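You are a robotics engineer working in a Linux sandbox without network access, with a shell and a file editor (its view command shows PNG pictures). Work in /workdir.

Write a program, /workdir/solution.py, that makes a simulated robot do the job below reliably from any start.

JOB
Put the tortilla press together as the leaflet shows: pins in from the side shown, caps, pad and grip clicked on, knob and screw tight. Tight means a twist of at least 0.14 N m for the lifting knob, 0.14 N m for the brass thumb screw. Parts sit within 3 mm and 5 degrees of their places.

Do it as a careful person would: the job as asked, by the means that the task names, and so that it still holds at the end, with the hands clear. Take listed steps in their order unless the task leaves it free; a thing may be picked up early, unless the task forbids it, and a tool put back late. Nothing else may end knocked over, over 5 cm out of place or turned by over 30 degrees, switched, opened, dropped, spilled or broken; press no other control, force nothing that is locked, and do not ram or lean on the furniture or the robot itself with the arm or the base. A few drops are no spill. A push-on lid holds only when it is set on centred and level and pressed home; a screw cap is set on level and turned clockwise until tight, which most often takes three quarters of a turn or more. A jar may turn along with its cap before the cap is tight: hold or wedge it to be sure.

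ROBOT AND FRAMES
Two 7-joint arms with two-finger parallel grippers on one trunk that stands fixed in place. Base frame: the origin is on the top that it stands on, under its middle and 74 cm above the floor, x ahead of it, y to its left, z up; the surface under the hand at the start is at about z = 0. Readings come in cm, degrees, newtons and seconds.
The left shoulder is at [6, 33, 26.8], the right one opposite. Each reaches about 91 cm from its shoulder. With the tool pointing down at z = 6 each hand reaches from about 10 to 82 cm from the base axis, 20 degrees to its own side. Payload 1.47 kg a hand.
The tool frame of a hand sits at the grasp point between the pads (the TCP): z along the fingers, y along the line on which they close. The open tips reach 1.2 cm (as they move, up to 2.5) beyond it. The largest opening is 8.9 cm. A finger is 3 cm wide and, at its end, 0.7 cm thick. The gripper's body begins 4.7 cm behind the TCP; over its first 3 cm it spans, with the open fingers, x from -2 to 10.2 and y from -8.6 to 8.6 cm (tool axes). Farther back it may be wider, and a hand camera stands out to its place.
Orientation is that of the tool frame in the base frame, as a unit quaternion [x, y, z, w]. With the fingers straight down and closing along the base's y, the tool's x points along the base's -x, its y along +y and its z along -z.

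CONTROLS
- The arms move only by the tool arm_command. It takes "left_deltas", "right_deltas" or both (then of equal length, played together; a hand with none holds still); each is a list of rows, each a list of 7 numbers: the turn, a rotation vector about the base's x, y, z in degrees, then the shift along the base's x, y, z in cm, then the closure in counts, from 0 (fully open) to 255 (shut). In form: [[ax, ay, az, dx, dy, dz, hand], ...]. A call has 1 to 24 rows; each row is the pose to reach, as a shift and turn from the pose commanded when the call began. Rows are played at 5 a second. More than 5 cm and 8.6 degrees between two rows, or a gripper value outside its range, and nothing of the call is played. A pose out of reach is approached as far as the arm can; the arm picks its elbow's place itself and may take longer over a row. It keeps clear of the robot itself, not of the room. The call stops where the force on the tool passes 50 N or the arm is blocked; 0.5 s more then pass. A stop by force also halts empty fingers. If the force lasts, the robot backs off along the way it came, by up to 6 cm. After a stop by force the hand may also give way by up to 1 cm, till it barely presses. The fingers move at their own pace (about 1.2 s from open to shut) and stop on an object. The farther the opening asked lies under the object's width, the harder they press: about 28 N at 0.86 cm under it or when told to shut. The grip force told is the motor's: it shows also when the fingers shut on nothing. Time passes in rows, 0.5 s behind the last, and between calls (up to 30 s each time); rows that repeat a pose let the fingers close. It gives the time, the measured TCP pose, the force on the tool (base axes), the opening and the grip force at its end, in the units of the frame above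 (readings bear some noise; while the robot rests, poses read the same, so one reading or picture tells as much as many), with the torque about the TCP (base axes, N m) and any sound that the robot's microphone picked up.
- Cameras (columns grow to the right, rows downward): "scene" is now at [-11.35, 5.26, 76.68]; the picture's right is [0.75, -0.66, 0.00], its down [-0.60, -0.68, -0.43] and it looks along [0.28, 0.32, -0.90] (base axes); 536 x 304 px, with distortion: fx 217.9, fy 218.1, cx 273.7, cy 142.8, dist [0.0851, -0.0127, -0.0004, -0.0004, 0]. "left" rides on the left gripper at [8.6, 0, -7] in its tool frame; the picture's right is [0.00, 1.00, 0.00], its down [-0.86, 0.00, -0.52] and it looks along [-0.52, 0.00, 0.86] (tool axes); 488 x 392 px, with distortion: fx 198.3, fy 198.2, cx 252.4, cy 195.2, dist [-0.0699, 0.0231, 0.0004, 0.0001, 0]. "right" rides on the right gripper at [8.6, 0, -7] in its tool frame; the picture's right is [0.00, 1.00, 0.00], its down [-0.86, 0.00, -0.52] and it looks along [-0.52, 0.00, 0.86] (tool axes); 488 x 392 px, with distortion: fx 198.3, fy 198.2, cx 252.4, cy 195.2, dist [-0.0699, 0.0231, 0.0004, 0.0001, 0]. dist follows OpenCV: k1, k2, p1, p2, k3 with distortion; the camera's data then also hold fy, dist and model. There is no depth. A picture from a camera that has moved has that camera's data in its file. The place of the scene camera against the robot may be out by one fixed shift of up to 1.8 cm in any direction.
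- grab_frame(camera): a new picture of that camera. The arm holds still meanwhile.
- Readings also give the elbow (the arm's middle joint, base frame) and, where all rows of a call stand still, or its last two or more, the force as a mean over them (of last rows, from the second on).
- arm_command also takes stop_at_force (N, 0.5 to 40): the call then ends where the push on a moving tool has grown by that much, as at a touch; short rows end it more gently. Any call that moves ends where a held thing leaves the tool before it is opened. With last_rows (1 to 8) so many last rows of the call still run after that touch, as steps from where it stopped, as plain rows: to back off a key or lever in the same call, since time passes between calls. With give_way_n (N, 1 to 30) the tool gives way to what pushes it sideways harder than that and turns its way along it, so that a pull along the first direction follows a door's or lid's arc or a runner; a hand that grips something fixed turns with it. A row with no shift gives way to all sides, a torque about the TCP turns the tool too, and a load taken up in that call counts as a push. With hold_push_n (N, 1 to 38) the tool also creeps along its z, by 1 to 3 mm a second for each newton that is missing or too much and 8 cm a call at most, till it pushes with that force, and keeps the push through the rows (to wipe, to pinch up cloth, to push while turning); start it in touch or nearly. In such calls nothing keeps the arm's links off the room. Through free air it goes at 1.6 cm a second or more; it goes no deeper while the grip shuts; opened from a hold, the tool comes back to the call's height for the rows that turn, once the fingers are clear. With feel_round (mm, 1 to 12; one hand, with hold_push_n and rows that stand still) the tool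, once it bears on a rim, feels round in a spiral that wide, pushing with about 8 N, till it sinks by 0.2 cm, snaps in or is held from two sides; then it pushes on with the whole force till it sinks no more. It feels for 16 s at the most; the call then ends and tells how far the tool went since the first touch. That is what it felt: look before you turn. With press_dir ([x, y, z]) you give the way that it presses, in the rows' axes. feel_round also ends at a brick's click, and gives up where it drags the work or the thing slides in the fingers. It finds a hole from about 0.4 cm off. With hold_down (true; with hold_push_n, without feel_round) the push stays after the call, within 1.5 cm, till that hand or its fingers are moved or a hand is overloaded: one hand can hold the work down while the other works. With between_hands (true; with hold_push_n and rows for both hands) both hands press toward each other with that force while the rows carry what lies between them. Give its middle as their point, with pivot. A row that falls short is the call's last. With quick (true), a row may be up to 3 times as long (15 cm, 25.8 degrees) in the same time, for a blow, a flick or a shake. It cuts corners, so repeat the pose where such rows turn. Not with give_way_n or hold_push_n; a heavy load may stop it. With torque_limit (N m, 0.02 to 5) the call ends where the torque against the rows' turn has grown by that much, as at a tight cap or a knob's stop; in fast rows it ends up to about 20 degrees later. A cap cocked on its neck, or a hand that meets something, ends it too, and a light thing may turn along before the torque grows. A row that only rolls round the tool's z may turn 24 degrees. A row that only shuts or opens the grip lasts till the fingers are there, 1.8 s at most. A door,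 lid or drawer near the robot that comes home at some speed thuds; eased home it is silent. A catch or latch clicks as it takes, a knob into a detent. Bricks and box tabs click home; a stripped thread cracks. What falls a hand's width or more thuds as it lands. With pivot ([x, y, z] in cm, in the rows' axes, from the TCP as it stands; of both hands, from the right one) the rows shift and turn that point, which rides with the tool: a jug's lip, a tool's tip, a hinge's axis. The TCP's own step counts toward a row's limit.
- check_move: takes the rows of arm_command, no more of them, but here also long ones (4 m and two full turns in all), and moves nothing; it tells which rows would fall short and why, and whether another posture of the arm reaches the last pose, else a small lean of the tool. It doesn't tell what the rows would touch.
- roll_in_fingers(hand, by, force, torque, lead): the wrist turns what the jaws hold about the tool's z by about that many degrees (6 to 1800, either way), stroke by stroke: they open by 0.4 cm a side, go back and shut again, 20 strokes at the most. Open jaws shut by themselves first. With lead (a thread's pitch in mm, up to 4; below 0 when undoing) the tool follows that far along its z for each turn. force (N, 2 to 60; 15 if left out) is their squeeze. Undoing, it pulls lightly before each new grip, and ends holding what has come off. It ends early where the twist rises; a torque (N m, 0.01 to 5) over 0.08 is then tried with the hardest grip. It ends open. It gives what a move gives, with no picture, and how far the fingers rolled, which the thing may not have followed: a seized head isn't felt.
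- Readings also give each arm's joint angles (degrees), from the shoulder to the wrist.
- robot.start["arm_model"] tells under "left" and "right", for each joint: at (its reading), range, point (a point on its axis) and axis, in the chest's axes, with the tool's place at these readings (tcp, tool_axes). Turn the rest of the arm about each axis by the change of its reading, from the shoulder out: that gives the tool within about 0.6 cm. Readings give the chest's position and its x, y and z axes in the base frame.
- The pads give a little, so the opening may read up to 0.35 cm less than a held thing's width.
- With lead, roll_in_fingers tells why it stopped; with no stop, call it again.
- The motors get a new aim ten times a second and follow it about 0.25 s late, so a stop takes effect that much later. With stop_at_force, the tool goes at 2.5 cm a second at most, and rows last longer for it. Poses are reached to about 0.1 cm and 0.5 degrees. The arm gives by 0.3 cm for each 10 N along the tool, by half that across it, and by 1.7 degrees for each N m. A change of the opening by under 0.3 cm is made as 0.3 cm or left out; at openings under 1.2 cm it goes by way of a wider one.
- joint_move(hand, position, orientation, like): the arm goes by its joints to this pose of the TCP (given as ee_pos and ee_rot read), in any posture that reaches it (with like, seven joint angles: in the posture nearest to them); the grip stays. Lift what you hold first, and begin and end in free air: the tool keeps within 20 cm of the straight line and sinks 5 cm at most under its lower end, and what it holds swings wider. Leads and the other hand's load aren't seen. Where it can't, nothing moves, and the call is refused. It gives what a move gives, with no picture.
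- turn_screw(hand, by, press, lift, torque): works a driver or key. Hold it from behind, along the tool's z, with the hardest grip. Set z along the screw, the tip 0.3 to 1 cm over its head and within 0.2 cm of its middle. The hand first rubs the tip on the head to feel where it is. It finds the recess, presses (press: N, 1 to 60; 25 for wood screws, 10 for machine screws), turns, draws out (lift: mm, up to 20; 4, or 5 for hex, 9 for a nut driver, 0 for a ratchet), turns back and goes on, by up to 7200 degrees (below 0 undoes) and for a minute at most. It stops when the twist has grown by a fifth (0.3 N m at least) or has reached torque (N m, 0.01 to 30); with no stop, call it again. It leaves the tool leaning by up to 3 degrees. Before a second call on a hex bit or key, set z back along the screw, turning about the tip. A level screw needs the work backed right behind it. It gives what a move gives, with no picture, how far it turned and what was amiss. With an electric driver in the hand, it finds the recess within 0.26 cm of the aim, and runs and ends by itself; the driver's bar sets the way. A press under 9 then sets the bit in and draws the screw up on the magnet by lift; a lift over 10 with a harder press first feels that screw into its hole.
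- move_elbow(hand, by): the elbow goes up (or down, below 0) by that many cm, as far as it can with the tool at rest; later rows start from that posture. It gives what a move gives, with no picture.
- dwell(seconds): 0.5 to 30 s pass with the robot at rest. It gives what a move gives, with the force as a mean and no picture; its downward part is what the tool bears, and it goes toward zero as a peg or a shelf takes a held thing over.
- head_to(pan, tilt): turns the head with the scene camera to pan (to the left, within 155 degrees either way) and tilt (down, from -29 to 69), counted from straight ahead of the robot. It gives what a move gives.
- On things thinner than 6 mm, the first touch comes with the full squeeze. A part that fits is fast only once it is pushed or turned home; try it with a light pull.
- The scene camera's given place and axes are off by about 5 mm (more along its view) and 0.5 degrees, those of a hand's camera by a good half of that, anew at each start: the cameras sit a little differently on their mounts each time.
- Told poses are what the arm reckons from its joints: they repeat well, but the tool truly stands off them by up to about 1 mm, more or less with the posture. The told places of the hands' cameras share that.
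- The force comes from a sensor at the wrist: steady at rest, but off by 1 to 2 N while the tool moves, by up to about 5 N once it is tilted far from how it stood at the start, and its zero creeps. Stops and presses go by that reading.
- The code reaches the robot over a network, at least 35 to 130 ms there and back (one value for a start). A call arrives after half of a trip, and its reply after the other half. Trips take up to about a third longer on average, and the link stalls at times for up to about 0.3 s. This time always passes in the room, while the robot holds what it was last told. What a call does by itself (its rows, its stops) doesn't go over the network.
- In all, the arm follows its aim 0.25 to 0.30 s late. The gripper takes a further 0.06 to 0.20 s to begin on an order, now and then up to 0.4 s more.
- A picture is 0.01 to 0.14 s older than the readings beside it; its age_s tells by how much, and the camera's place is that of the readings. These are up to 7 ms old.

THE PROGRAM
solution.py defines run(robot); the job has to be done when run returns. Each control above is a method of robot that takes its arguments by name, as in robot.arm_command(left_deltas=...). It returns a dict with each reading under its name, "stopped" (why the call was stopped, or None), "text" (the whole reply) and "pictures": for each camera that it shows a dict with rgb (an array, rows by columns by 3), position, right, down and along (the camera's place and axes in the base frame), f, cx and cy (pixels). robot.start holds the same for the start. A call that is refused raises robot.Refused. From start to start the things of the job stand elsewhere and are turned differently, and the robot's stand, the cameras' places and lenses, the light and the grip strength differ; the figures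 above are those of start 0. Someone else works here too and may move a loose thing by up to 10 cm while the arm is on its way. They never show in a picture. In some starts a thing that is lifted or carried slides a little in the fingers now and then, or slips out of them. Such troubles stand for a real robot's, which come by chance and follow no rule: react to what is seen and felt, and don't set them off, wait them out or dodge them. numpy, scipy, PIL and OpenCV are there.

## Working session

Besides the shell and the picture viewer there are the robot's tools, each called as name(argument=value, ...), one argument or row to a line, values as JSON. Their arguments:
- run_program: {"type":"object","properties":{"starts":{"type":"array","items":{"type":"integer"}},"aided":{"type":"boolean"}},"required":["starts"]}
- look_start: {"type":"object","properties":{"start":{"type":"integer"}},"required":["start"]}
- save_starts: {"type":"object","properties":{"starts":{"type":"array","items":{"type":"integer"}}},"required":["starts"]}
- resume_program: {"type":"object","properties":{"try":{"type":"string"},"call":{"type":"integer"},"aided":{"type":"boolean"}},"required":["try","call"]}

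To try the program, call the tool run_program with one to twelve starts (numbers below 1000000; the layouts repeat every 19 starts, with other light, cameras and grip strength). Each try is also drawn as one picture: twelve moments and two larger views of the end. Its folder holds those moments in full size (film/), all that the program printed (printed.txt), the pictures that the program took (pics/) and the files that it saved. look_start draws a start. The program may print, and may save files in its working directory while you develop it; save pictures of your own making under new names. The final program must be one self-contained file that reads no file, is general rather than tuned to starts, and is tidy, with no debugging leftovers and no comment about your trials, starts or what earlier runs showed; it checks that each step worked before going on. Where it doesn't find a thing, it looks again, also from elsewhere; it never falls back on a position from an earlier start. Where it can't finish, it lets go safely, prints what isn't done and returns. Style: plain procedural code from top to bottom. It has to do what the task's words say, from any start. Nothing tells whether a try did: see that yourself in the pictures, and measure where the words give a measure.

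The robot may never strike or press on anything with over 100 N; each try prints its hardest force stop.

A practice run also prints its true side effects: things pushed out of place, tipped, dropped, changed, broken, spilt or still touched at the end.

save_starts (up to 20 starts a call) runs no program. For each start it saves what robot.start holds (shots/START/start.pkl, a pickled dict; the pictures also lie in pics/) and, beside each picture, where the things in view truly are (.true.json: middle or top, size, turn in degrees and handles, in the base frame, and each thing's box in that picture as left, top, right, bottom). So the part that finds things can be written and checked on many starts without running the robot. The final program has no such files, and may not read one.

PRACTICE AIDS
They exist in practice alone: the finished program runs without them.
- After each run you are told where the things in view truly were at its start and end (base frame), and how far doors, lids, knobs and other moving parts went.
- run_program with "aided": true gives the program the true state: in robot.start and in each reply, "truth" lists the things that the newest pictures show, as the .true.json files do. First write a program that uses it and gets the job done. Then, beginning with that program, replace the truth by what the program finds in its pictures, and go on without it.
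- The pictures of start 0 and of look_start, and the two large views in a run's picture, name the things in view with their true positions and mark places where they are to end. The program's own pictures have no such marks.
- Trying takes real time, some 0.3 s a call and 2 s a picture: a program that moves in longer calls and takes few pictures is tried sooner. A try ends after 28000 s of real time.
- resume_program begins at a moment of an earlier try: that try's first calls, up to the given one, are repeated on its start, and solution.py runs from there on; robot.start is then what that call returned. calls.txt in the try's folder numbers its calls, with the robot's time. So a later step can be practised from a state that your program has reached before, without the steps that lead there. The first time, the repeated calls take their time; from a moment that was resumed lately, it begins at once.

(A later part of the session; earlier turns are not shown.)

run_program(
  starts=[1,2,3,8,10,12,13,14,15,16,17,18],
  aided=true,
)

```text
start 1: the program ran to its end; ended at 983 s after 419 calls; force stops 0; side effects: none; picture: runs/032_start1/film.png
truly, at the start (base frame, cm): press base middle [30.2, 26.7, 2.4], turned -85.0 degrees; press liner middle [40.3, 49.4, 1.2], turned -92.0 degrees; top plate middle [19.4, 47.5, 1.6], turned 9.0 degrees; press lever middle [28.8, 10.9, 3.3], turned -93.0 degrees; hinge pin middle [18.1, 2.2, 2.1], turned 177.0 degrees; hinge pin middle [23.1, 1.9, 2.1], turned 177.0 degrees; pin cap middle [17.7, -4.9, 1.6], turned 177.0 degrees; pin cap middle [22.7, -5.2, 1.6], turned 177.0 degrees; lever pad middle [47.5, 19.0, 0.7], turned -90.0 degrees; lifting knob middle [48.2, -0.8, 1.5], turned 64.0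 degrees; brass thumb screw middle [28.3, -4.5, 2.1], turned 139.0 degrees; lever grip middle [35.3, 3.8, 1.9], turned -93.0 degrees; press leaflet middle [62.8, 25.3, 13.3], turned -91.0 degrees; rubber pad middle [23.8, 50.5, 0.1], turned -85.0 degrees; sausage slice middle [42.0, -12.7, 1.5], turned -82.0 degrees; parts board middle [29.6, 3.3, 2.6], turned -93.0 degrees
truly, at the end (base frame, cm): press base middle [34.3, 26.5, 2.4], turned -86.0 degrees; press liner middle [34.4, 25.0, 3.4], turned -86.0 degrees; top plate middle [35.7, 26.5, 4.0], turned -85.0 degrees; press lever middle [33.8, 26.4, 4.9], turned -86.0 degrees; hinge pin middle [24.6, 26.2, 3.5], turned -176.0 degrees; hinge pin middle [43.8, 27.6, 3.5], turned -176.0 degrees; pin cap middle [24.9, 22.0, 3.5], turned -176.0 degrees; pin cap middle [44.1, 23.3, 3.5], turned -176.0 degrees; lever pad middle [34.2, 26.4, 5.4], turned -158.0 degrees; lifting knob middle [31.6, 31.2, 5.2], turned 110.0 degrees; brass thumb screw middle [32.5, 21.3, 4.8], turned 170.0 degrees; lever grip middle [41.1, 27.0, 6.8], turned -86.0 degrees; steel pick middle [22.3, -37.0, 5.8], turned -90.0 degrees; steel pick middle [22.3, -41.0, 5.8], turned -90.0 degrees; steel pick middle [22.3, -33.0, 5.8], turned -90.0 degrees; pick rest middle [22.5, -37.0, 1.3], turned -90.0 degrees
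[419 983] The press is put together.
[419 983] cpu 59

start 2: the program ran to its end; ended at 1077 s after 435 calls; force stops 0; side effects: none; picture: runs/032_start2/film.png
truly, at the start (base frame, cm): press base middle [27.3, 28.8, 2.4], turned 102.0 degrees; press liner middle [39.7, 51.9, 1.2], turned -97.0 degrees; top plate middle [15.4, 52.4, 1.6], turned 141.0 degrees; press lever middle [36.3, 12.0, 3.3], turned -89.0 degrees; hinge pin middle [26.2, 2.6, 2.1], turned -179.0 degrees; hinge pin middle [31.2, 2.6, 2.1], turned -179.0 degrees; pin cap middle [26.4, -4.5, 1.6], turned -179.0 degrees; pin cap middle [31.4, -4.4, 1.6], turned -179.0 degrees; lever pad middle [52.4, -10.4, 0.7], turned 86.0 degrees; lifting knob middle [19.1, 8.4, 1.5], turned 16.0 degrees; brass thumb screw middle [45.0, 28.5, 1.3], turned -1.0 degrees; lever grip middle [43.3, 5.5, 1.9], turned -89.0 degrees; parts board middle [37.6, 4.6, 2.6], turned -89.0 degrees; rubber pad middle [21.9, 47.9, 0.1], turned -80.0 degrees; sausage slice middle [42.0, -12.7, 1.5], turned -82.0 degrees; sausage slice middle [35.5, -12.7, 1.5], turned -90.0 degrees
truly, at the end (base frame, cm): press base middle [28.5, 30.1, 2.4], turned 109.0 degrees; press liner middle [27.9, 31.5, 3.4], turned 110.0 degrees; top plate middle [27.1, 29.7, 4.0], turned 110.0 degrees; press lever middle [28.9, 30.2, 4.9], turned 109.0 degrees; hinge pin middle [37.7, 32.9, 3.5], turned -161.0 degrees; hinge pin middle [19.6, 26.6, 3.5], turned -161.0 degrees; pin cap middle [36.3, 36.9, 3.5], turned -161.0 degrees; lever pad middle [28.5, 30.2, 5.4], turned 157.0 degrees; lifting knob middle [32.3, 26.3, 5.2], turned 40.0 degrees; brass thumb screw middle [28.8, 35.7, 4.8], turned -1.0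 degrees; lever grip middle [22.0, 27.9, 6.8], turned 109.0 degrees; steel pick middle [22.3, -37.0, 5.8], turned -90.0 degrees; steel pick middle [22.3, -41.0, 5.8], turned -90.0 degrees; steel pick middle [22.3, -33.0, 5.8], turned -90.0 degrees; pick rest middle [22.5, -37.0, 1.3], turned -90.0 degrees; skewer stand middle [37.5, -37.0, 1.5], turned -90.0 degrees
[143 266] back cap: the base did not follow the hand
[435 1077] The press is put together.
[435 1077] cpu 74

start 3: the program ran to its end; ended at 90 s after 37 calls; force stops 0; side effects: none; picture: runs/032_start3/film.png
truly, at the start (base frame, cm): press base middle [31.9, 35.1, 2.4], turned -92.0 degrees; press liner middle [36.9, 62.3, 1.2], turned -12.0 degrees; top plate middle [8.8, 59.1, 1.6], turned 180.0 degrees; press lever middle [35.2, 21.0, 3.3], turned -93.0 degrees; hinge pin middle [24.6, 12.1, 2.1], turned 178.0 degrees; hinge pin middle [29.6, 11.9, 2.1], turned 178.0 degrees; pin cap middle [24.4, 5.0, 1.6], turned 177.0 degrees; pin cap middle [29.4, 4.8, 1.6], turned 177.0 degrees; lever pad middle [13.6, 4.2, 0.7], turned -77.0 degrees; lifting knob middle [48.3, 28.8, 1.5], turned 11.0 degrees; brass thumb screw middle [16.2, 12.5, 1.3], turned 133.0 degrees; lever grip middle [41.8, 14.0, 1.9], turned -93.0 degrees; sausage slice middle [42.0, -2.7, 1.5], turned -82.0 degrees; sausage slice middle [35.5, -2.7, 1.5], turned -90.0 degrees; press leaflet middle [63.4, 37.5, 13.3], turned -90.0 degrees; parts board middle [36.1, 13.4, 2.6], turned -93.0 degrees
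truly, at the end (base frame, cm): press base middle [31.9, 35.1, 2.4], turned -92.0 degrees; press liner middle [44.6, 60.3, 1.2], turned -9.0 degrees; top plate middle [8.8, 59.1, 1.6], turned 180.0 degrees; press lever middle [35.2, 21.0, 3.3], turned -93.0 degrees; hinge pin middle [24.6, 12.1, 2.1], turned 178.0 degrees; hinge pin middle [29.6, 11.9, 2.1], turned 178.0 degrees; pin cap middle [24.4, 5.0, 1.6], turned 177.0 degrees; pin cap middle [29.4, 4.8, 1.6], turned 177.0 degrees; lever pad middle [13.6, 4.2, 0.7], turned -77.0 degrees; lifting knob middle [48.3, 28.8, 1.5], turned 11.0 degrees; brass thumb screw middle [16.2, 12.5, 1.3], turned 133.0 degrees; lever grip middle [41.8, 14.0, 1.9], turned -93.0 degrees; steel pick middle [22.3, -31.0, 5.8], turned -90.0 degrees; steel pick middle [22.3, -27.0, 5.8], turned -90.0 degrees; steel pick middle [22.3, -23.0, 5.8], turned -90.0 degrees; ranch pot middle [21.5, -44.0, 2.0], turned -90.0 degrees
[28 69] liner: the liner is not where it was
[36 82] liner: there is no way to take the liner
[36 82] liner: there is no way to take the liner
[36 82] liner: there is no way to take the liner
[36 82] liner: there is no way to take the liner
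[36 82] liner: there is no way to take the liner
[36 82] liner: there is no way to take the liner
[36 82] liner: there is no way to take the liner
[36 82] liner: there is no way to take the liner
[36 82] liner: there is no way to take the liner
[36 82] liner: there is no way to take the liner
[36 82] liner: there is no way to take the liner
[36 82] liner: there is no way to take the liner
[36 82] liner: there is no way to take the liner
[36 82] liner: there is no way to take the liner
[36 82] liner: there is no way to take the liner
[37 90] Not done: liner, plate, back pin, back cap, pad, knob, screw, lever, front pin, front cap, grip
[37 90] cpu 33

start 8: the program ran to its end; ended at 1127 s after 490 calls; force stops 0; side effects: none; picture: runs/032_start8/film.png
truly, at the start (base frame, cm): press base middle [22.6, 17.1, 2.4], turned -108.0 degrees; press liner middle [44.6, 38.5, 1.2], turned -92.0 degrees; top plate middle [23.5, 40.9, 1.6], turned -66.0 degrees; press lever middle [32.7, 1.5, 3.3], turned -90.0 degrees; hinge pin middle [22.6, -7.8, 2.1], turned -180.0 degrees; hinge pin middle [27.6, -7.8, 2.1], turned -180.0 degrees; pin cap middle [22.6, -14.9, 1.6], turned 180.0 degrees; pin cap middle [27.6, -14.9, 1.6], turned 180.0 degrees; lever pad middle [41.2, 10.2, 0.7], turned -128.0 degrees; lifting knob middle [11.1, -0.4, 1.5], turned -50.0 degrees; brass thumb screw middle [17.3, -19.0, 1.3], turned 159.0 degrees; lever grip middle [39.7, -5.1, 1.9], turned -90.0 degrees; parts board middle [34.0, -6.0, 2.6], turned -90.0 degrees; sausage slice middle [42.0, -22.7, 1.5], turned -82.0 degrees; sausage slice middle [35.5, -22.7, 1.5], turned -90.0 degrees; press leaflet middle [63.2, 20.2, 13.3], turned -90.0 degrees
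truly, at the end (base frame, cm): press base middle [32.6, 21.4, 2.4], turned -97.0 degrees; press liner middle [32.4, 19.9, 3.4], turned -97.0 degrees; top plate middle [33.9, 21.2, 4.0], turned -97.0 degrees; press lever middle [32.2, 21.5, 4.9], turned -96.0 degrees; hinge pin middle [23.0, 22.7, 3.5], turned 174.0 degrees; hinge pin middle [42.1, 20.7, 3.5], turned 174.0 degrees; pin cap middle [22.7, -14.9, 1.6], turned -180.0 degrees; pin cap middle [41.6, 16.5, 3.6], turned 174.0 degrees; lever pad middle [32.5, 21.4, 5.4], turned -109.0 degrees; lifting knob middle [30.9, 26.7, 5.2], turned -21.0 degrees; brass thumb screw middle [29.7, 16.7, 4.8], turned 171.0 degrees; lever grip middle [39.8, -5.1, 1.9], turned -90.0 degrees; steel pick middle [22.3, -43.0, 5.8], turned -90.0 degrees; steel pick middle [22.3, -47.0, 5.8], turned -90.0 degrees; steel pick middle [22.3, -51.0, 5.8], turned -90.0 degrees; cheese cube middle [29.0, -28.7, 1.7], turned -98.0 degrees
[42 96] liner: the base did not follow the hand
[117 199] back pin: the back pin or its seat has shifted
[120 201] back pin: the back pin or its seat has shifted
[124 205] back pin: the back pin or its seat has shifted
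[380 912] front pin: the front pin is not on its seat
[480 1090] front pin: the front pin can't be found
[489 1110] front pin: there is no way to take the front pin
[489 1110] front pin: there is no way to take the front pin
[489 1110] front pin: there is no way to take the front pin
[489 1110] front pin: there is no way to take the front pin
[489 1110] front pin: there is no way to take the front pin
[489 1110] front pin: there is no way to take the front pin
[489 1110] front pin: there is no way to take the front pin
[489 1110] front pin: there is no way to take the front pin
[489 1110] front pin: there is no way to take the front pin
[489 1110] front pin: there is no way to take the front pin
[489 1110] front pin: there is no way to take the front pin
[489 1110] front pin: there is no way to take the front pin
[489 1110] front pin: there is no way to take the front pin
[489 1110] front pin: there is no way to take the front pin
[490 1127] Not done: front pin, front cap, grip
[490 1127] cpu 107

start 10: the program ran to its end; ended at 1258 s after 557 calls; force stops 0; side effects: none; picture: runs/032_start10/film.png
truly, at the start (base frame, cm): press base middle [26.1, 24.6, 2.4], turned -92.0 degrees; press liner middle [43.1, 49.0, 1.2], turned -89.0 degrees; top plate middle [19.9, 48.9, 1.6], turned -162.0 degrees; press lever middle [32.7, 11.5, 3.3], turned -90.0 degrees; hinge pin middle [22.6, 2.2, 2.1], turned -180.0 degrees; hinge pin middle [27.6, 2.2, 2.1], turned -180.0 degrees; pin cap middle [22.6, -4.9, 1.6], turned 180.0 degrees; pin cap middle [27.6, -4.9, 1.6], turned 180.0 degrees; lever pad middle [17.9, 5.3, 0.7], turned -3.0 degrees; lifting knob middle [43.6, 24.9, 1.5], turned -126.0 degrees; brass thumb screw middle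 [51.4, -3.1, 1.3], turned 124.0 degrees; lever grip middle [39.7, 4.8, 1.9], turned -90.0 degrees; parts board middle [34.0, 4.0, 2.6], turned -90.0 degrees; rubber pad middle [25.7, 54.1, 0.1], turned -63.0 degrees; sausage slice middle [42.0, -12.7, 1.5], turned -82.0 degrees; sausage slice middle [35.5, -12.7, 1.5], turned -90.0 degrees
truly, at the end (base frame, cm): press base middle [28.8, 24.9, 2.4], turned -88.0 degrees; press liner middle [28.8, 23.4, 3.4], turned -88.0 degrees; top plate middle [30.2, 25.0, 4.0], turned -88.0 degrees; press lever middle [28.4, 24.9, 4.9], turned -88.0 degrees; hinge pin middle [19.2, 25.0, 3.5], turned -178.0 degrees; hinge pin middle [38.4, 25.7, 3.6], turned -177.0 degrees; pin cap middle [19.4, 20.7, 3.5], turned -178.0 degrees; lever pad middle [28.7, 24.9, 5.4], turned 62.0 degrees; lifting knob middle [26.3, 29.8, 5.2], turned -114.0 degrees; brass thumb screw middle [26.7, 19.9, 4.8], turned -161.0 degrees; lever grip middle [35.7, 25.2, 6.8], turned -88.0 degrees; steel pick middle [22.3, -37.0, 5.8], turned -90.0 degrees; steel pick middle [22.3, -41.0, 5.8], turned -90.0 degrees; steel pick middle [22.3, -33.0, 5.8], turned -90.0 degrees; pick rest middle [22.5, -37.0, 1.3], turned -90.0 degrees; skewer stand middle [37.5, -37.0, 1.5], turned -90.0 degrees
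[151 273] pad: the pad is stuck
[328 836] front pin: the base did not follow the hand
[345 881] front pin: the base did not follow the hand
[364 931] front pin: the front pin does not go home
[412 1002] front cap: the front cap is not on its seat
[557 1258] The press is put together.
[557 1258] cpu 102

start 12: the program ran to its end; ended at 1003 s after 435 calls; force stops 0; side effects: none; picture: runs/032_start12/film.png
truly, at the start (base frame, cm): press base middle [17.2, 59.1, 2.4], turned 169.0 degrees; press liner middle [40.8, 76.3, 1.2], turned -84.0 degrees; top plate middle [18.7, 86.7, 1.6], turned 110.0 degrees; press lever middle [32.7, 41.5, 3.3], turned -90.0 degrees; hinge pin middle [22.5, 32.2, 2.1], turned -180.0 degrees; hinge pin middle [27.5, 32.2, 2.1], turned -180.0 degrees; pin cap middle [22.6, 25.1, 1.6], turned 180.0 degrees; pin cap middle [27.6, 25.1, 1.6], turned 180.0 degrees; lever pad middle [11.9, 42.7, 0.7], turned -22.0 degrees; lifting knob middle [39.5, 53.5, 1.5], turned 119.0 degrees; brass thumb screw middle [21.9, 18.7, 1.3], turned 163.0 degrees; lever grip middle [39.7, 34.9, 1.9], turned -90.0 degrees; skewer leaflet middle [63.4, -7.0, 13.3], turned -90.0 degrees; cheese cube middle [42.0, 11.3, 1.7], turned -82.0 degrees; skewer stand middle [37.5, -7.0, 1.5], turned -90.0 degrees; cheese cube middle [35.5, 11.3, 1.7], turned -90.0 degrees
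truly, at the end (base frame, cm): press base middle [17.8, 62.2, 2.4], turned 169.0 degrees; press liner middle [16.3, 62.4, 3.4], turned 169.0 degrees; top plate middle [17.6, 60.6, 4.0], turned 169.0 degrees; press lever middle [17.9, 62.6, 4.9], turned 169.0 degrees; hinge pin middle [20.1, 71.5, 3.5], turned -102.0 degrees; hinge pin middle [16.4, 52.6, 3.5], turned -101.0 degrees; pin cap middle [15.9, 72.4, 3.6], turned -103.0 degrees; lever pad middle [17.9, 62.1, 5.4], turned -3.0 degrees; lifting knob middle [23.2, 63.3, 5.2], turned 162.0 degrees; brass thumb screw middle [13.4, 65.2, 4.8], turned 72.0 degrees; lever grip middle [16.6, 55.4, 6.8], turned 169.0 degrees; ranch pot middle [21.5, -24.0, 2.0], turned -90.0 degrees; rubber pad middle [23.7, 81.3, 0.1], turned -87.0 degrees; narrow tasting plate middle [39.0, -26.2, 0.4], turned -90.0 degrees; steel pick middle [22.3, -11.0, 5.8], turned -90.0 degrees; steel pick middle [22.3, -7.0, 5.8], turned -90.0 degrees
[211 352] knob: the knob is not where it was
[435 1003] The press is put together.
[435 1003] cpu 73

start 13: the program ran to its end; ended at 1755 s after 838 calls; force stops 0; side effects: none; picture: runs/032_start13/film.png
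truly, at the start (base frame, cm): press base middle [32.2, 28.7, 2.4], turned -79.0 degrees; press liner middle [41.6, 52.1, 1.2], turned -107.0 degrees; top plate middle [15.6, 51.5, 1.6], turned 91.0 degrees; press lever middle [33.5, 12.3, 3.3], turned -91.0 degrees; hinge pin middle [23.2, 3.0, 2.1], turned 179.0 degrees; hinge pin middle [28.2, 3.0, 2.1], turned 179.0 degrees; pin cap middle [23.2, -4.0, 1.6], turned 179.0 degrees; pin cap middle [28.2, -4.1, 1.6], turned 179.0 degrees; lever pad middle [6.4, -10.7, 0.7], turned -144.0 degrees; lifting knob middle [13.2, 0.0, 1.5], turned -79.0 degrees; brass thumb screw middle [50.5, 7.2, 1.3], turned -146.0 degrees; lever grip middle [40.4, 5.5, 1.9], turned -91.0 degrees; parts board middle [34.6, 4.8, 2.6], turned -91.0 degrees; sausage slice middle [42.0, -12.7, 1.5], turned -82.0 degrees; sausage slice middle [35.5, -12.7, 1.5], turned -90.0 degrees; press leaflet middle [63.4, 27.5, 13.3], turned -90.0 degrees
truly, at the end (base frame, cm): press base middle [35.5, 29.7, 2.4], turned -80.0 degrees; press liner middle [35.8, 28.2, 3.4], turned -80.0 degrees; top plate middle [36.8, 30.0, 4.0], turned -81.0 degrees; press lever middle [35.1, 29.7, 4.9], turned -80.0 degrees; hinge pin middle [26.0, 28.3, 3.5], turned -170.0 degrees; hinge pin middle [44.8, 31.8, 3.5], turned -170.0 degrees; pin cap middle [23.2, -4.0, 1.6], turned 179.0 degrees; pin cap middle [45.5, 27.6, 3.6], turned -170.0 degrees; lever pad middle [35.4, 29.7, 5.4], turned -87.0 degrees; lifting knob middle [32.4, 34.3, 5.2], turned -12.0 degrees; brass thumb screw middle [34.0, 24.5, 4.8], turned 1.0 degrees; lever grip middle [40.4, 5.5, 1.9], turned -91.0 degrees; steel pick middle [22.3, -37.0, 5.8], turned -90.0 degrees; steel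 pick middle [22.3, -41.0, 5.8], turned -90.0 degrees; steel pick middle [22.3, -33.0, 5.8], turned -90.0 degrees; pick rest middle [22.5, -37.0, 1.3], turned -90.0 degrees
[81 143] plate: the plate lies askew
[369 904] front pin: the front pin is not on its seat
[403 966] front pin: the front pin can't be found
[435 1024] front pin: the front pin can't be found
[467 1081] front pin: the front pin can't be found
[499 1137] front pin: the front pin can't be found
[529 1192] front pin: the front pin can't be found
[561 1249] front pin: the front pin can't be found
[591 1302] front pin: the front pin can't be found
[621 1358] front pin: the front pin can't be found
[653 1416] front pin: the front pin can't be found
[683 1469] front pin: the front pin can't be found
[713 1525] front pin: the front pin can't be found
[745 1583] front pin: the front pin can't be found
[775 1636] front pin: the front pin can't be found
[805 1691] front pin: the front pin can't be found
[837 1748] front pin: the front pin can't be found
[838 1755] Not done: front pin, front cap, grip
[838 1755] cpu 199

start 14: the program ran to its end; ended at 994 s after 572 calls; force stops 0; side effects: none; picture: runs/032_start14/film.png
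truly, at the start (base frame, cm): press base middle [20.2, 59.0, 2.4], turned -74.0 degrees; press liner middle [42.7, 83.2, 1.2], turned -99.0 degrees; top plate middle [15.3, 83.5, 1.6], turned 125.0 degrees; press lever middle [33.7, 41.9, 3.3], turned -86.0 degrees; hinge pin middle [24.2, 31.9, 2.1], turned -176.0 degrees; hinge pin middle [29.2, 32.2, 2.1], turned -176.0 degrees; pin cap middle [24.8, 24.9, 1.6], turned -176.0 degrees; pin cap middle [29.8, 25.2, 1.6], turned -176.0 degrees; lever pad middle [9.1, 18.3, 0.7], turned -137.0 degrees; lifting knob middle [40.4, 66.7, 1.5], turned 74.0 degrees; brass thumb screw middle [16.7, 29.5, 1.3], turned 176.0 degrees; lever grip middle [41.1, 35.7, 1.9], turned -86.0 degrees; skewer leaflet middle [63.4, -7.0, 13.3], turned -90.0 degrees; cheese cube middle [42.0, 11.3, 1.7], turned -82.0 degrees; cheese cube middle [35.5, 11.3, 1.7], turned -90.0 degrees; skewer stand middle [37.5, -7.0, 1.5], turned -90.0 degrees
truly, at the end (base frame, cm): press base middle [20.2, 59.0, 2.4], turned -74.0 degrees; press liner middle [20.6, 57.6, 3.4], turned -74.0 degrees; top plate middle [21.6, 59.4, 4.0], turned -74.0 degrees; press lever middle [33.7, 41.9, 3.3], turned -86.0 degrees; hinge pin middle [24.2, 31.9, 2.1], turned -176.0 degrees; hinge pin middle [29.4, 61.8, 3.5], turned 15.0 degrees; pin cap middle [24.8, 24.9, 1.6], turned -176.0 degrees; pin cap middle [29.8, 25.2, 1.6], turned -176.0 degrees; lever pad middle [9.1, 18.3, 0.7], turned -137.0 degrees; lifting knob middle [40.4, 66.7, 1.5], turned 74.0 degrees; brass thumb screw middle [16.7, 29.5, 1.3], turned 176.0 degrees; lever grip middle [41.1, 35.7, 1.9], turned -86.0 degrees; rubber pad middle [19.8, 78.9, 0.1], turned -104.0 degrees; ranch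 pot middle [21.5, -24.0, 2.0], turned -90.0 degrees; narrow tasting plate middle [39.0, -26.2, 0.4], turned -90.0 degrees; steel pick middle [22.3, -11.0, 5.8], turned -90.0 degrees
[94 165] back pin: the back pin is not on its seat
[123 214] back pin: the back pin can't be found
[153 268] back pin: the back pin can't be found
[189 327] back pin: the back pin can't be found
[223 383] back pin: the back pin can't be found
[251 434] back pin: the back pin can't be found
[285 491] back pin: the back pin can't be found
[313 539] back pin: the back pin can't be found
[349 601] back pin: the back pin can't be found
[381 655] back pin: the back pin can't be found
[411 708] back pin: the back pin can't be found
[445 768] back pin: the back pin can't be found
[475 820] back pin: the back pin can't be found
[503 870] back pin: the back pin can't be found
[539 933] back pin: the back pin can't be found
[571 987] back pin: the back pin can't be found
[572 994] Not done: back pin, back cap, pad, knob, screw, lever, front pin, front cap, grip
[572 994] cpu 171

start 15: the program ran to its end; ended at 1018 s after 436 calls; force stops 0; side effects: none; picture: runs/032_start15/film.png
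truly, at the start (base frame, cm): press base middle [29.9, 38.1, 2.4], turned -90.0 degrees; press liner middle [42.4, 63.9, 1.2], turned 92.0 degrees; top plate middle [12.9, 56.8, 1.6], turned -88.0 degrees; press lever middle [26.7, 21.3, 3.3], turned -90.0 degrees; hinge pin middle [16.6, 11.9, 2.1], turned -180.0 degrees; hinge pin middle [21.6, 11.9, 2.1], turned -180.0 degrees; lever pad middle [47.6, 19.4, 0.7], turned 162.0 degrees; lifting knob middle [48.8, 12.7, 1.5], turned -91.0 degrees; brass thumb screw middle [50.6, 1.1, 1.3], turned -56.0 degrees; lever grip middle [33.7, 14.6, 1.9], turned -90.0 degrees; sausage slice middle [42.0, -2.7, 1.5], turned -82.0 degrees; sausage slice middle [35.5, -2.7, 1.5], turned -90.0 degrees; cheese cube middle [42.0, -8.7, 1.7], turned -82.0 degrees; long tasting plate middle [35.5, -5.5, 0.4], turned -90.0 degrees; cheese cube middle [35.5, -8.7, 1.7], turned -90.0 degrees; sausage slice middle [29.0, -2.7, 1.5], turned -98.0 degrees
truly, at the end (base frame, cm): press base middle [33.8, 38.1, 2.4], turned -90.0 degrees; press liner middle [33.9, 36.7, 3.4], turned -90.0 degrees; top plate middle [35.2, 38.2, 4.0], turned -90.0 degrees; press lever middle [33.4, 38.2, 4.9], turned -90.0 degrees; hinge pin middle [24.2, 38.6, 3.5], turned -180.0 degrees; pin cap middle [24.2, 34.3, 3.6], turned -180.0 degrees; lever pad middle [33.7, 38.2, 5.4], turned -169.0 degrees; lifting knob middle [31.5, 43.2, 5.2], turned -115.0 degrees; brass thumb screw middle [31.5, 33.2, 4.8], turned -53.0 degrees; lever grip middle [40.6, 38.3, 6.8], turned -90.0 degrees; steel pick middle [22.3, -31.0, 5.8], turned -90.0 degrees; steel pick middle [22.3, -27.0, 5.8], turned -90.0 degrees; steel pick middle [22.3, -23.0, 5.8], turned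 -90.0 degrees; ranch pot middle [21.5, -44.0, 2.0], turned -90.0 degrees; pick rest middle [22.5, -27.0, 1.3], turned -90.0 degrees; skewer stand middle [37.5, -27.0, 1.5], turned -90.0 degrees
[185 310] knob: the knob is not where it was
[342 848] front cap: the right hand did not get to [24. 31.  9.]
[353 864] front cap: the right hand did not get to [24. 37. 10.]
[356 866] front cap: the right hand did not get to [24. 37. 10.]
[436 1018] The press is put together.
[436 1018] cpu 64

start 16: the program ran to its end; ended at 1071 s after 444 calls; force stops 1, the hardest at 50 N; side effects: none; picture: runs/032_start16/film.png
truly, at the start (base frame, cm): press base middle [30.6, 27.9, 2.4], turned -79.0 degrees; press liner middle [31.3, 50.7, 1.3], turned 178.0 degrees; top plate middle [9.0, 49.6, 1.6], turned -101.0 degrees; press lever middle [32.3, 12.4, 3.3], turned -89.0 degrees; hinge pin middle [22.3, 2.9, 2.1], turned -179.0 degrees; hinge pin middle [27.3, 3.0, 2.1], turned -179.0 degrees; pin cap middle [22.5, -4.2, 1.6], turned -179.0 degrees; pin cap middle [27.5, -4.1, 1.6], turned -179.0 degrees; lever pad middle [38.5, -2.3, 1.5], turned 97.0 degrees; lifting knob middle [11.4, 16.2, 1.5], turned 60.0 degrees; brass thumb screw middle [43.5, -4.8, 2.1], turned -160.0 degrees; lever grip middle [39.4, 5.9, 1.9], turned -89.0 degrees; press leaflet middle [60.9, 30.8, 13.3], turned -89.0 degrees; parts board middle [33.7, 4.9, 2.6], turned -89.0 degrees; sausage slice middle [42.0, -12.7, 1.5], turned -82.0 degrees; sausage slice middle [35.5, -12.7, 1.5], turned -90.0 degrees
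truly, at the end (base frame, cm): press base middle [32.5, 28.5, 2.4], turned -91.0 degrees; press liner middle [32.4, 27.0, 3.4], turned -91.0 degrees; top plate middle [33.9, 28.4, 4.0], turned -92.0 degrees; press lever middle [32.1, 28.4, 4.9], turned -92.0 degrees; hinge pin middle [22.9, 29.1, 3.5], turned 178.0 degrees; hinge pin middle [42.1, 28.7, 3.5], turned 179.0 degrees; pin cap middle [22.8, 24.9, 3.6], turned 179.0 degrees; pin cap middle [42.0, 24.4, 3.5], turned 179.0 degrees; lever pad middle [32.4, 28.5, 5.4], turned 105.0 degrees; lifting knob middle [30.4, 33.6, 5.2], turned -49.0 degrees; brass thumb screw middle [30.1, 23.6, 4.8], turned 103.0 degrees; lever grip middle [39.4, 28.2, 6.8], turned -92.0 degrees; steel pick middle [22.3, -37.0, 5.8], turned -90.0 degrees; steel pick middle [22.3, -41.0, 5.8], turned -90.0 degrees; steel pick middle [22.3, -33.0, 5.8], turned -90.0 degrees; pick rest middle [22.5, -37.0, 1.3], turned -90.0 degrees
[191 334] knob: the fingers met something on their way to the knob
[201 344] knob: the fingers met something on their way to the knob
[444 1071] The press is put together.
[444 1071] cpu 68

start 17: the program ran to its end; ended at 516 s after 300 calls; force stops 0; side effects: none; picture: runs/032_start17/film.png
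truly, at the start (base frame, cm): press base middle [24.0, 48.0, 2.4], turned -104.0 degrees; press liner middle [42.7, 70.6, 1.2], turned -97.0 degrees; top plate middle [21.3, 73.4, 1.6], turned 12.0 degrees; press lever middle [34.7, 32.0, 3.3], turned -94.0 degrees; hinge pin middle [24.0, 23.3, 2.1], turned 176.0 degrees; hinge pin middle [28.9, 23.0, 2.1], turned 176.0 degrees; pin cap middle [23.6, 16.3, 1.6], turned 176.0 degrees; pin cap middle [28.6, 15.9, 1.6], turned 176.0 degrees; lever pad middle [14.8, 29.5, 0.7], turned -68.0 degrees; lifting knob middle [7.2, 17.1, 1.5], turned 71.0 degrees; brass thumb screw middle [50.5, 20.7, 0.9], turned 67.0 degrees; lever grip middle [41.2, 24.9, 1.9], turned -94.0 degrees; cheese cube middle [42.0, 1.3, 1.7], turned -82.0 degrees; cheese cube middle [35.5, 1.3, 1.7], turned -90.0 degrees; sausage slice middle [42.0, 7.3, 1.5], turned -82.0 degrees; sausage slice middle [35.5, 7.3, 1.5], turned -90.0 degrees
truly, at the end (base frame, cm): press base middle [29.1, 50.5, 2.4], turned -94.0 degrees; top plate middle [30.6, 50.4, 4.0], turned -94.0 degrees; press lever middle [34.7, 32.0, 3.3], turned -94.0 degrees; hinge pin middle [24.0, 23.3, 2.1], turned 176.0 degrees; pin cap middle [23.6, 16.3, 1.6], turned 176.0 degrees; pin cap middle [38.4, 46.0, 3.5], turned 176.0 degrees; lever pad middle [14.8, 29.5, 0.7], turned -68.0 degrees; lifting knob middle [7.2, 17.1, 1.5], turned 71.0 degrees; brass thumb screw middle [50.5, 20.7, 0.9], turned 67.0 degrees; lever grip middle [41.3, 24.9, 1.9], turned -94.0 degrees; ranch pot middle [21.5, -34.0, 2.0], turned -90.0 degrees; steel pick middle [22.3, -21.0, 5.8], turned -90.0 degrees; rubber pad middle [22.3, 68.4, 0.1], turned -93.0 degrees; steel pick middle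 [22.3, -17.0, 5.8], turned -90.0 degrees; narrow tasting plate middle [39.0, -36.2, 0.4], turned -90.0 degrees; steel pick middle [22.3, -13.0, 5.8], turned -90.0 degrees
[46 98] liner: the base has been moved
[85 160] plate: the plate lies askew
[174 303] pad: the fingers met something on their way to the pad
[184 314] pad: the fingers met something on their way to the pad
[193 325] pad: the fingers met something on their way to the pad
[203 337] pad: the fingers met something on their way to the pad
[215 351] pad: the fingers met something on their way to the pad
[218 359] pad: the left hand did not get to [15. 30. 11.]
[225 376] pad: the left hand did not get to [15. 29. 11.]
[230 386] pad: the left hand did not get to [15. 29. 11.]
[234 396] pad: the left hand did not get to [15. 29. 11.]
[245 413] pad: the fingers met something on their way to the pad
[255 424] pad: the fingers met something on their way to the pad
[264 435] pad: the fingers met something on their way to the pad
[267 442] pad: the left hand did not get to [15. 28. 11.]
[279 466] pad: the fingers met something on their way to the pad
[285 485] pad: the left hand did not get to [15. 28. 11.]
[297 506] pad: the fingers met something on their way to the pad
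[300 516] Not done: pad, knob, screw, lever, front pin, front cap, grip
[300 516] cpu 92

start 18: the program ran to its end; ended at 1324 s after 584 calls; force stops 0; side effects: none; picture: runs/032_start18/film.png
truly, at the start (base frame, cm): press base middle [33.9, 28.8, 2.4], turned -78.0 degrees; press liner middle [40.9, 53.5, 1.2], turned -90.0 degrees; press lever middle [35.0, 11.0, 3.3], turned -88.0 degrees; hinge pin middle [25.2, 1.2, 2.1], turned -178.0 degrees; hinge pin middle [30.2, 1.4, 2.1], turned -178.0 degrees; pin cap middle [25.6, -5.8, 1.6], turned -178.0 degrees; pin cap middle [30.6, -5.6, 1.6], turned -178.0 degrees; lever pad middle [4.5, 6.5, 0.7], turned 77.0 degrees; lifting knob middle [44.7, -3.9, 2.3], turned 128.0 degrees; brass thumb screw middle [17.8, 9.9, 1.3], turned -14.0 degrees; lever grip middle [42.2, 4.6, 1.9], turned -88.0 degrees; press leaflet middle [63.4, 27.5, 13.3], turned -90.0 degrees; sausage slice middle [42.0, -12.7, 1.5], turned -82.0 degrees; sausage slice middle [35.5, -12.7, 1.5], turned -90.0 degrees; parts board middle [36.6, 3.5, 2.6], turned -88.0 degrees; sausage slice middle [29.0, -12.7, 1.5], turned -98.0 degrees
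truly, at the end (base frame, cm): press base middle [35.1, 29.3, 2.4], turned -78.0 degrees; press liner middle [35.5, 27.8, 3.4], turned -78.0 degrees; top plate middle [36.5, 29.6, 4.0], turned -78.0 degrees; press lever middle [34.7, 29.1, 4.9], turned -78.0 degrees; hinge pin middle [25.6, 27.6, 3.5], turned -167.0 degrees; hinge pin middle [44.4, 31.6, 3.5], turned -167.0 degrees; pin cap middle [26.5, 23.5, 3.5], turned -162.0 degrees; pin cap middle [45.3, 27.5, 3.6], turned -167.0 degrees; lever pad middle [35.0, 29.3, 5.4], turned 107.0 degrees; lifting knob middle [31.8, 33.7, 5.2], turned 136.0 degrees; brass thumb screw middle [33.9, 23.9, 4.8], turned 44.0 degrees; lever grip middle [41.8, 30.6, 6.8], turned -78.0 degrees; steel pick middle [22.3, -37.0, 5.8], turned -90.0 degrees; steel pick middle [22.3, -41.0, 5.8], turned -90.0 degrees; steel pick middle [22.3, -33.0, 5.8], turned -90.0 degrees; pick rest middle [22.5, -37.0, 1.3], turned -90.0 degrees
[116 196] back cap: the back cap has slipped out of the fingers
[149 251] back cap: the back cap is not where it was
[179 303] back cap: the back cap is not on its seat
[258 452] pad: the fingers met something on their way to the pad
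[272 477] pad: the fingers met something on their way to the pad
[584 1324] The press is put together.
[584 1324] cpu 79
```

```bash
cd /workdir; wc -l src/*.py; ls runs | tail -30
```

```text
   69 src/a_head.py
  100 src/b_shapes.py
  150 src/c_parts.py
   63 src/d_fit.py
  100 src/e_fit.py
   68 src/f_arms.py
  220 src/g_find.py
  116 src/h_room.py
  219 src/i_plan.py
  178 src/j_motion.py
  135 src/k_watch.py
  158 src/l_steps.py
  162 src/m_secure.py
   60 src/n_run.py
 1798 total
023_start9
024_start4
025_start4
026_start1
026_start4
026_start9
027_start0
027_start1
027_start11
027_start4
027_start5
027_start6
027_start7
027_start9
028_start1
029_start1
030_start1
031_start1
032_start1
032_start10
032_start12
032_start13
032_start14
032_start15
032_start16
032_start17
032_start18
032_start2
032_start3
032_start8
```

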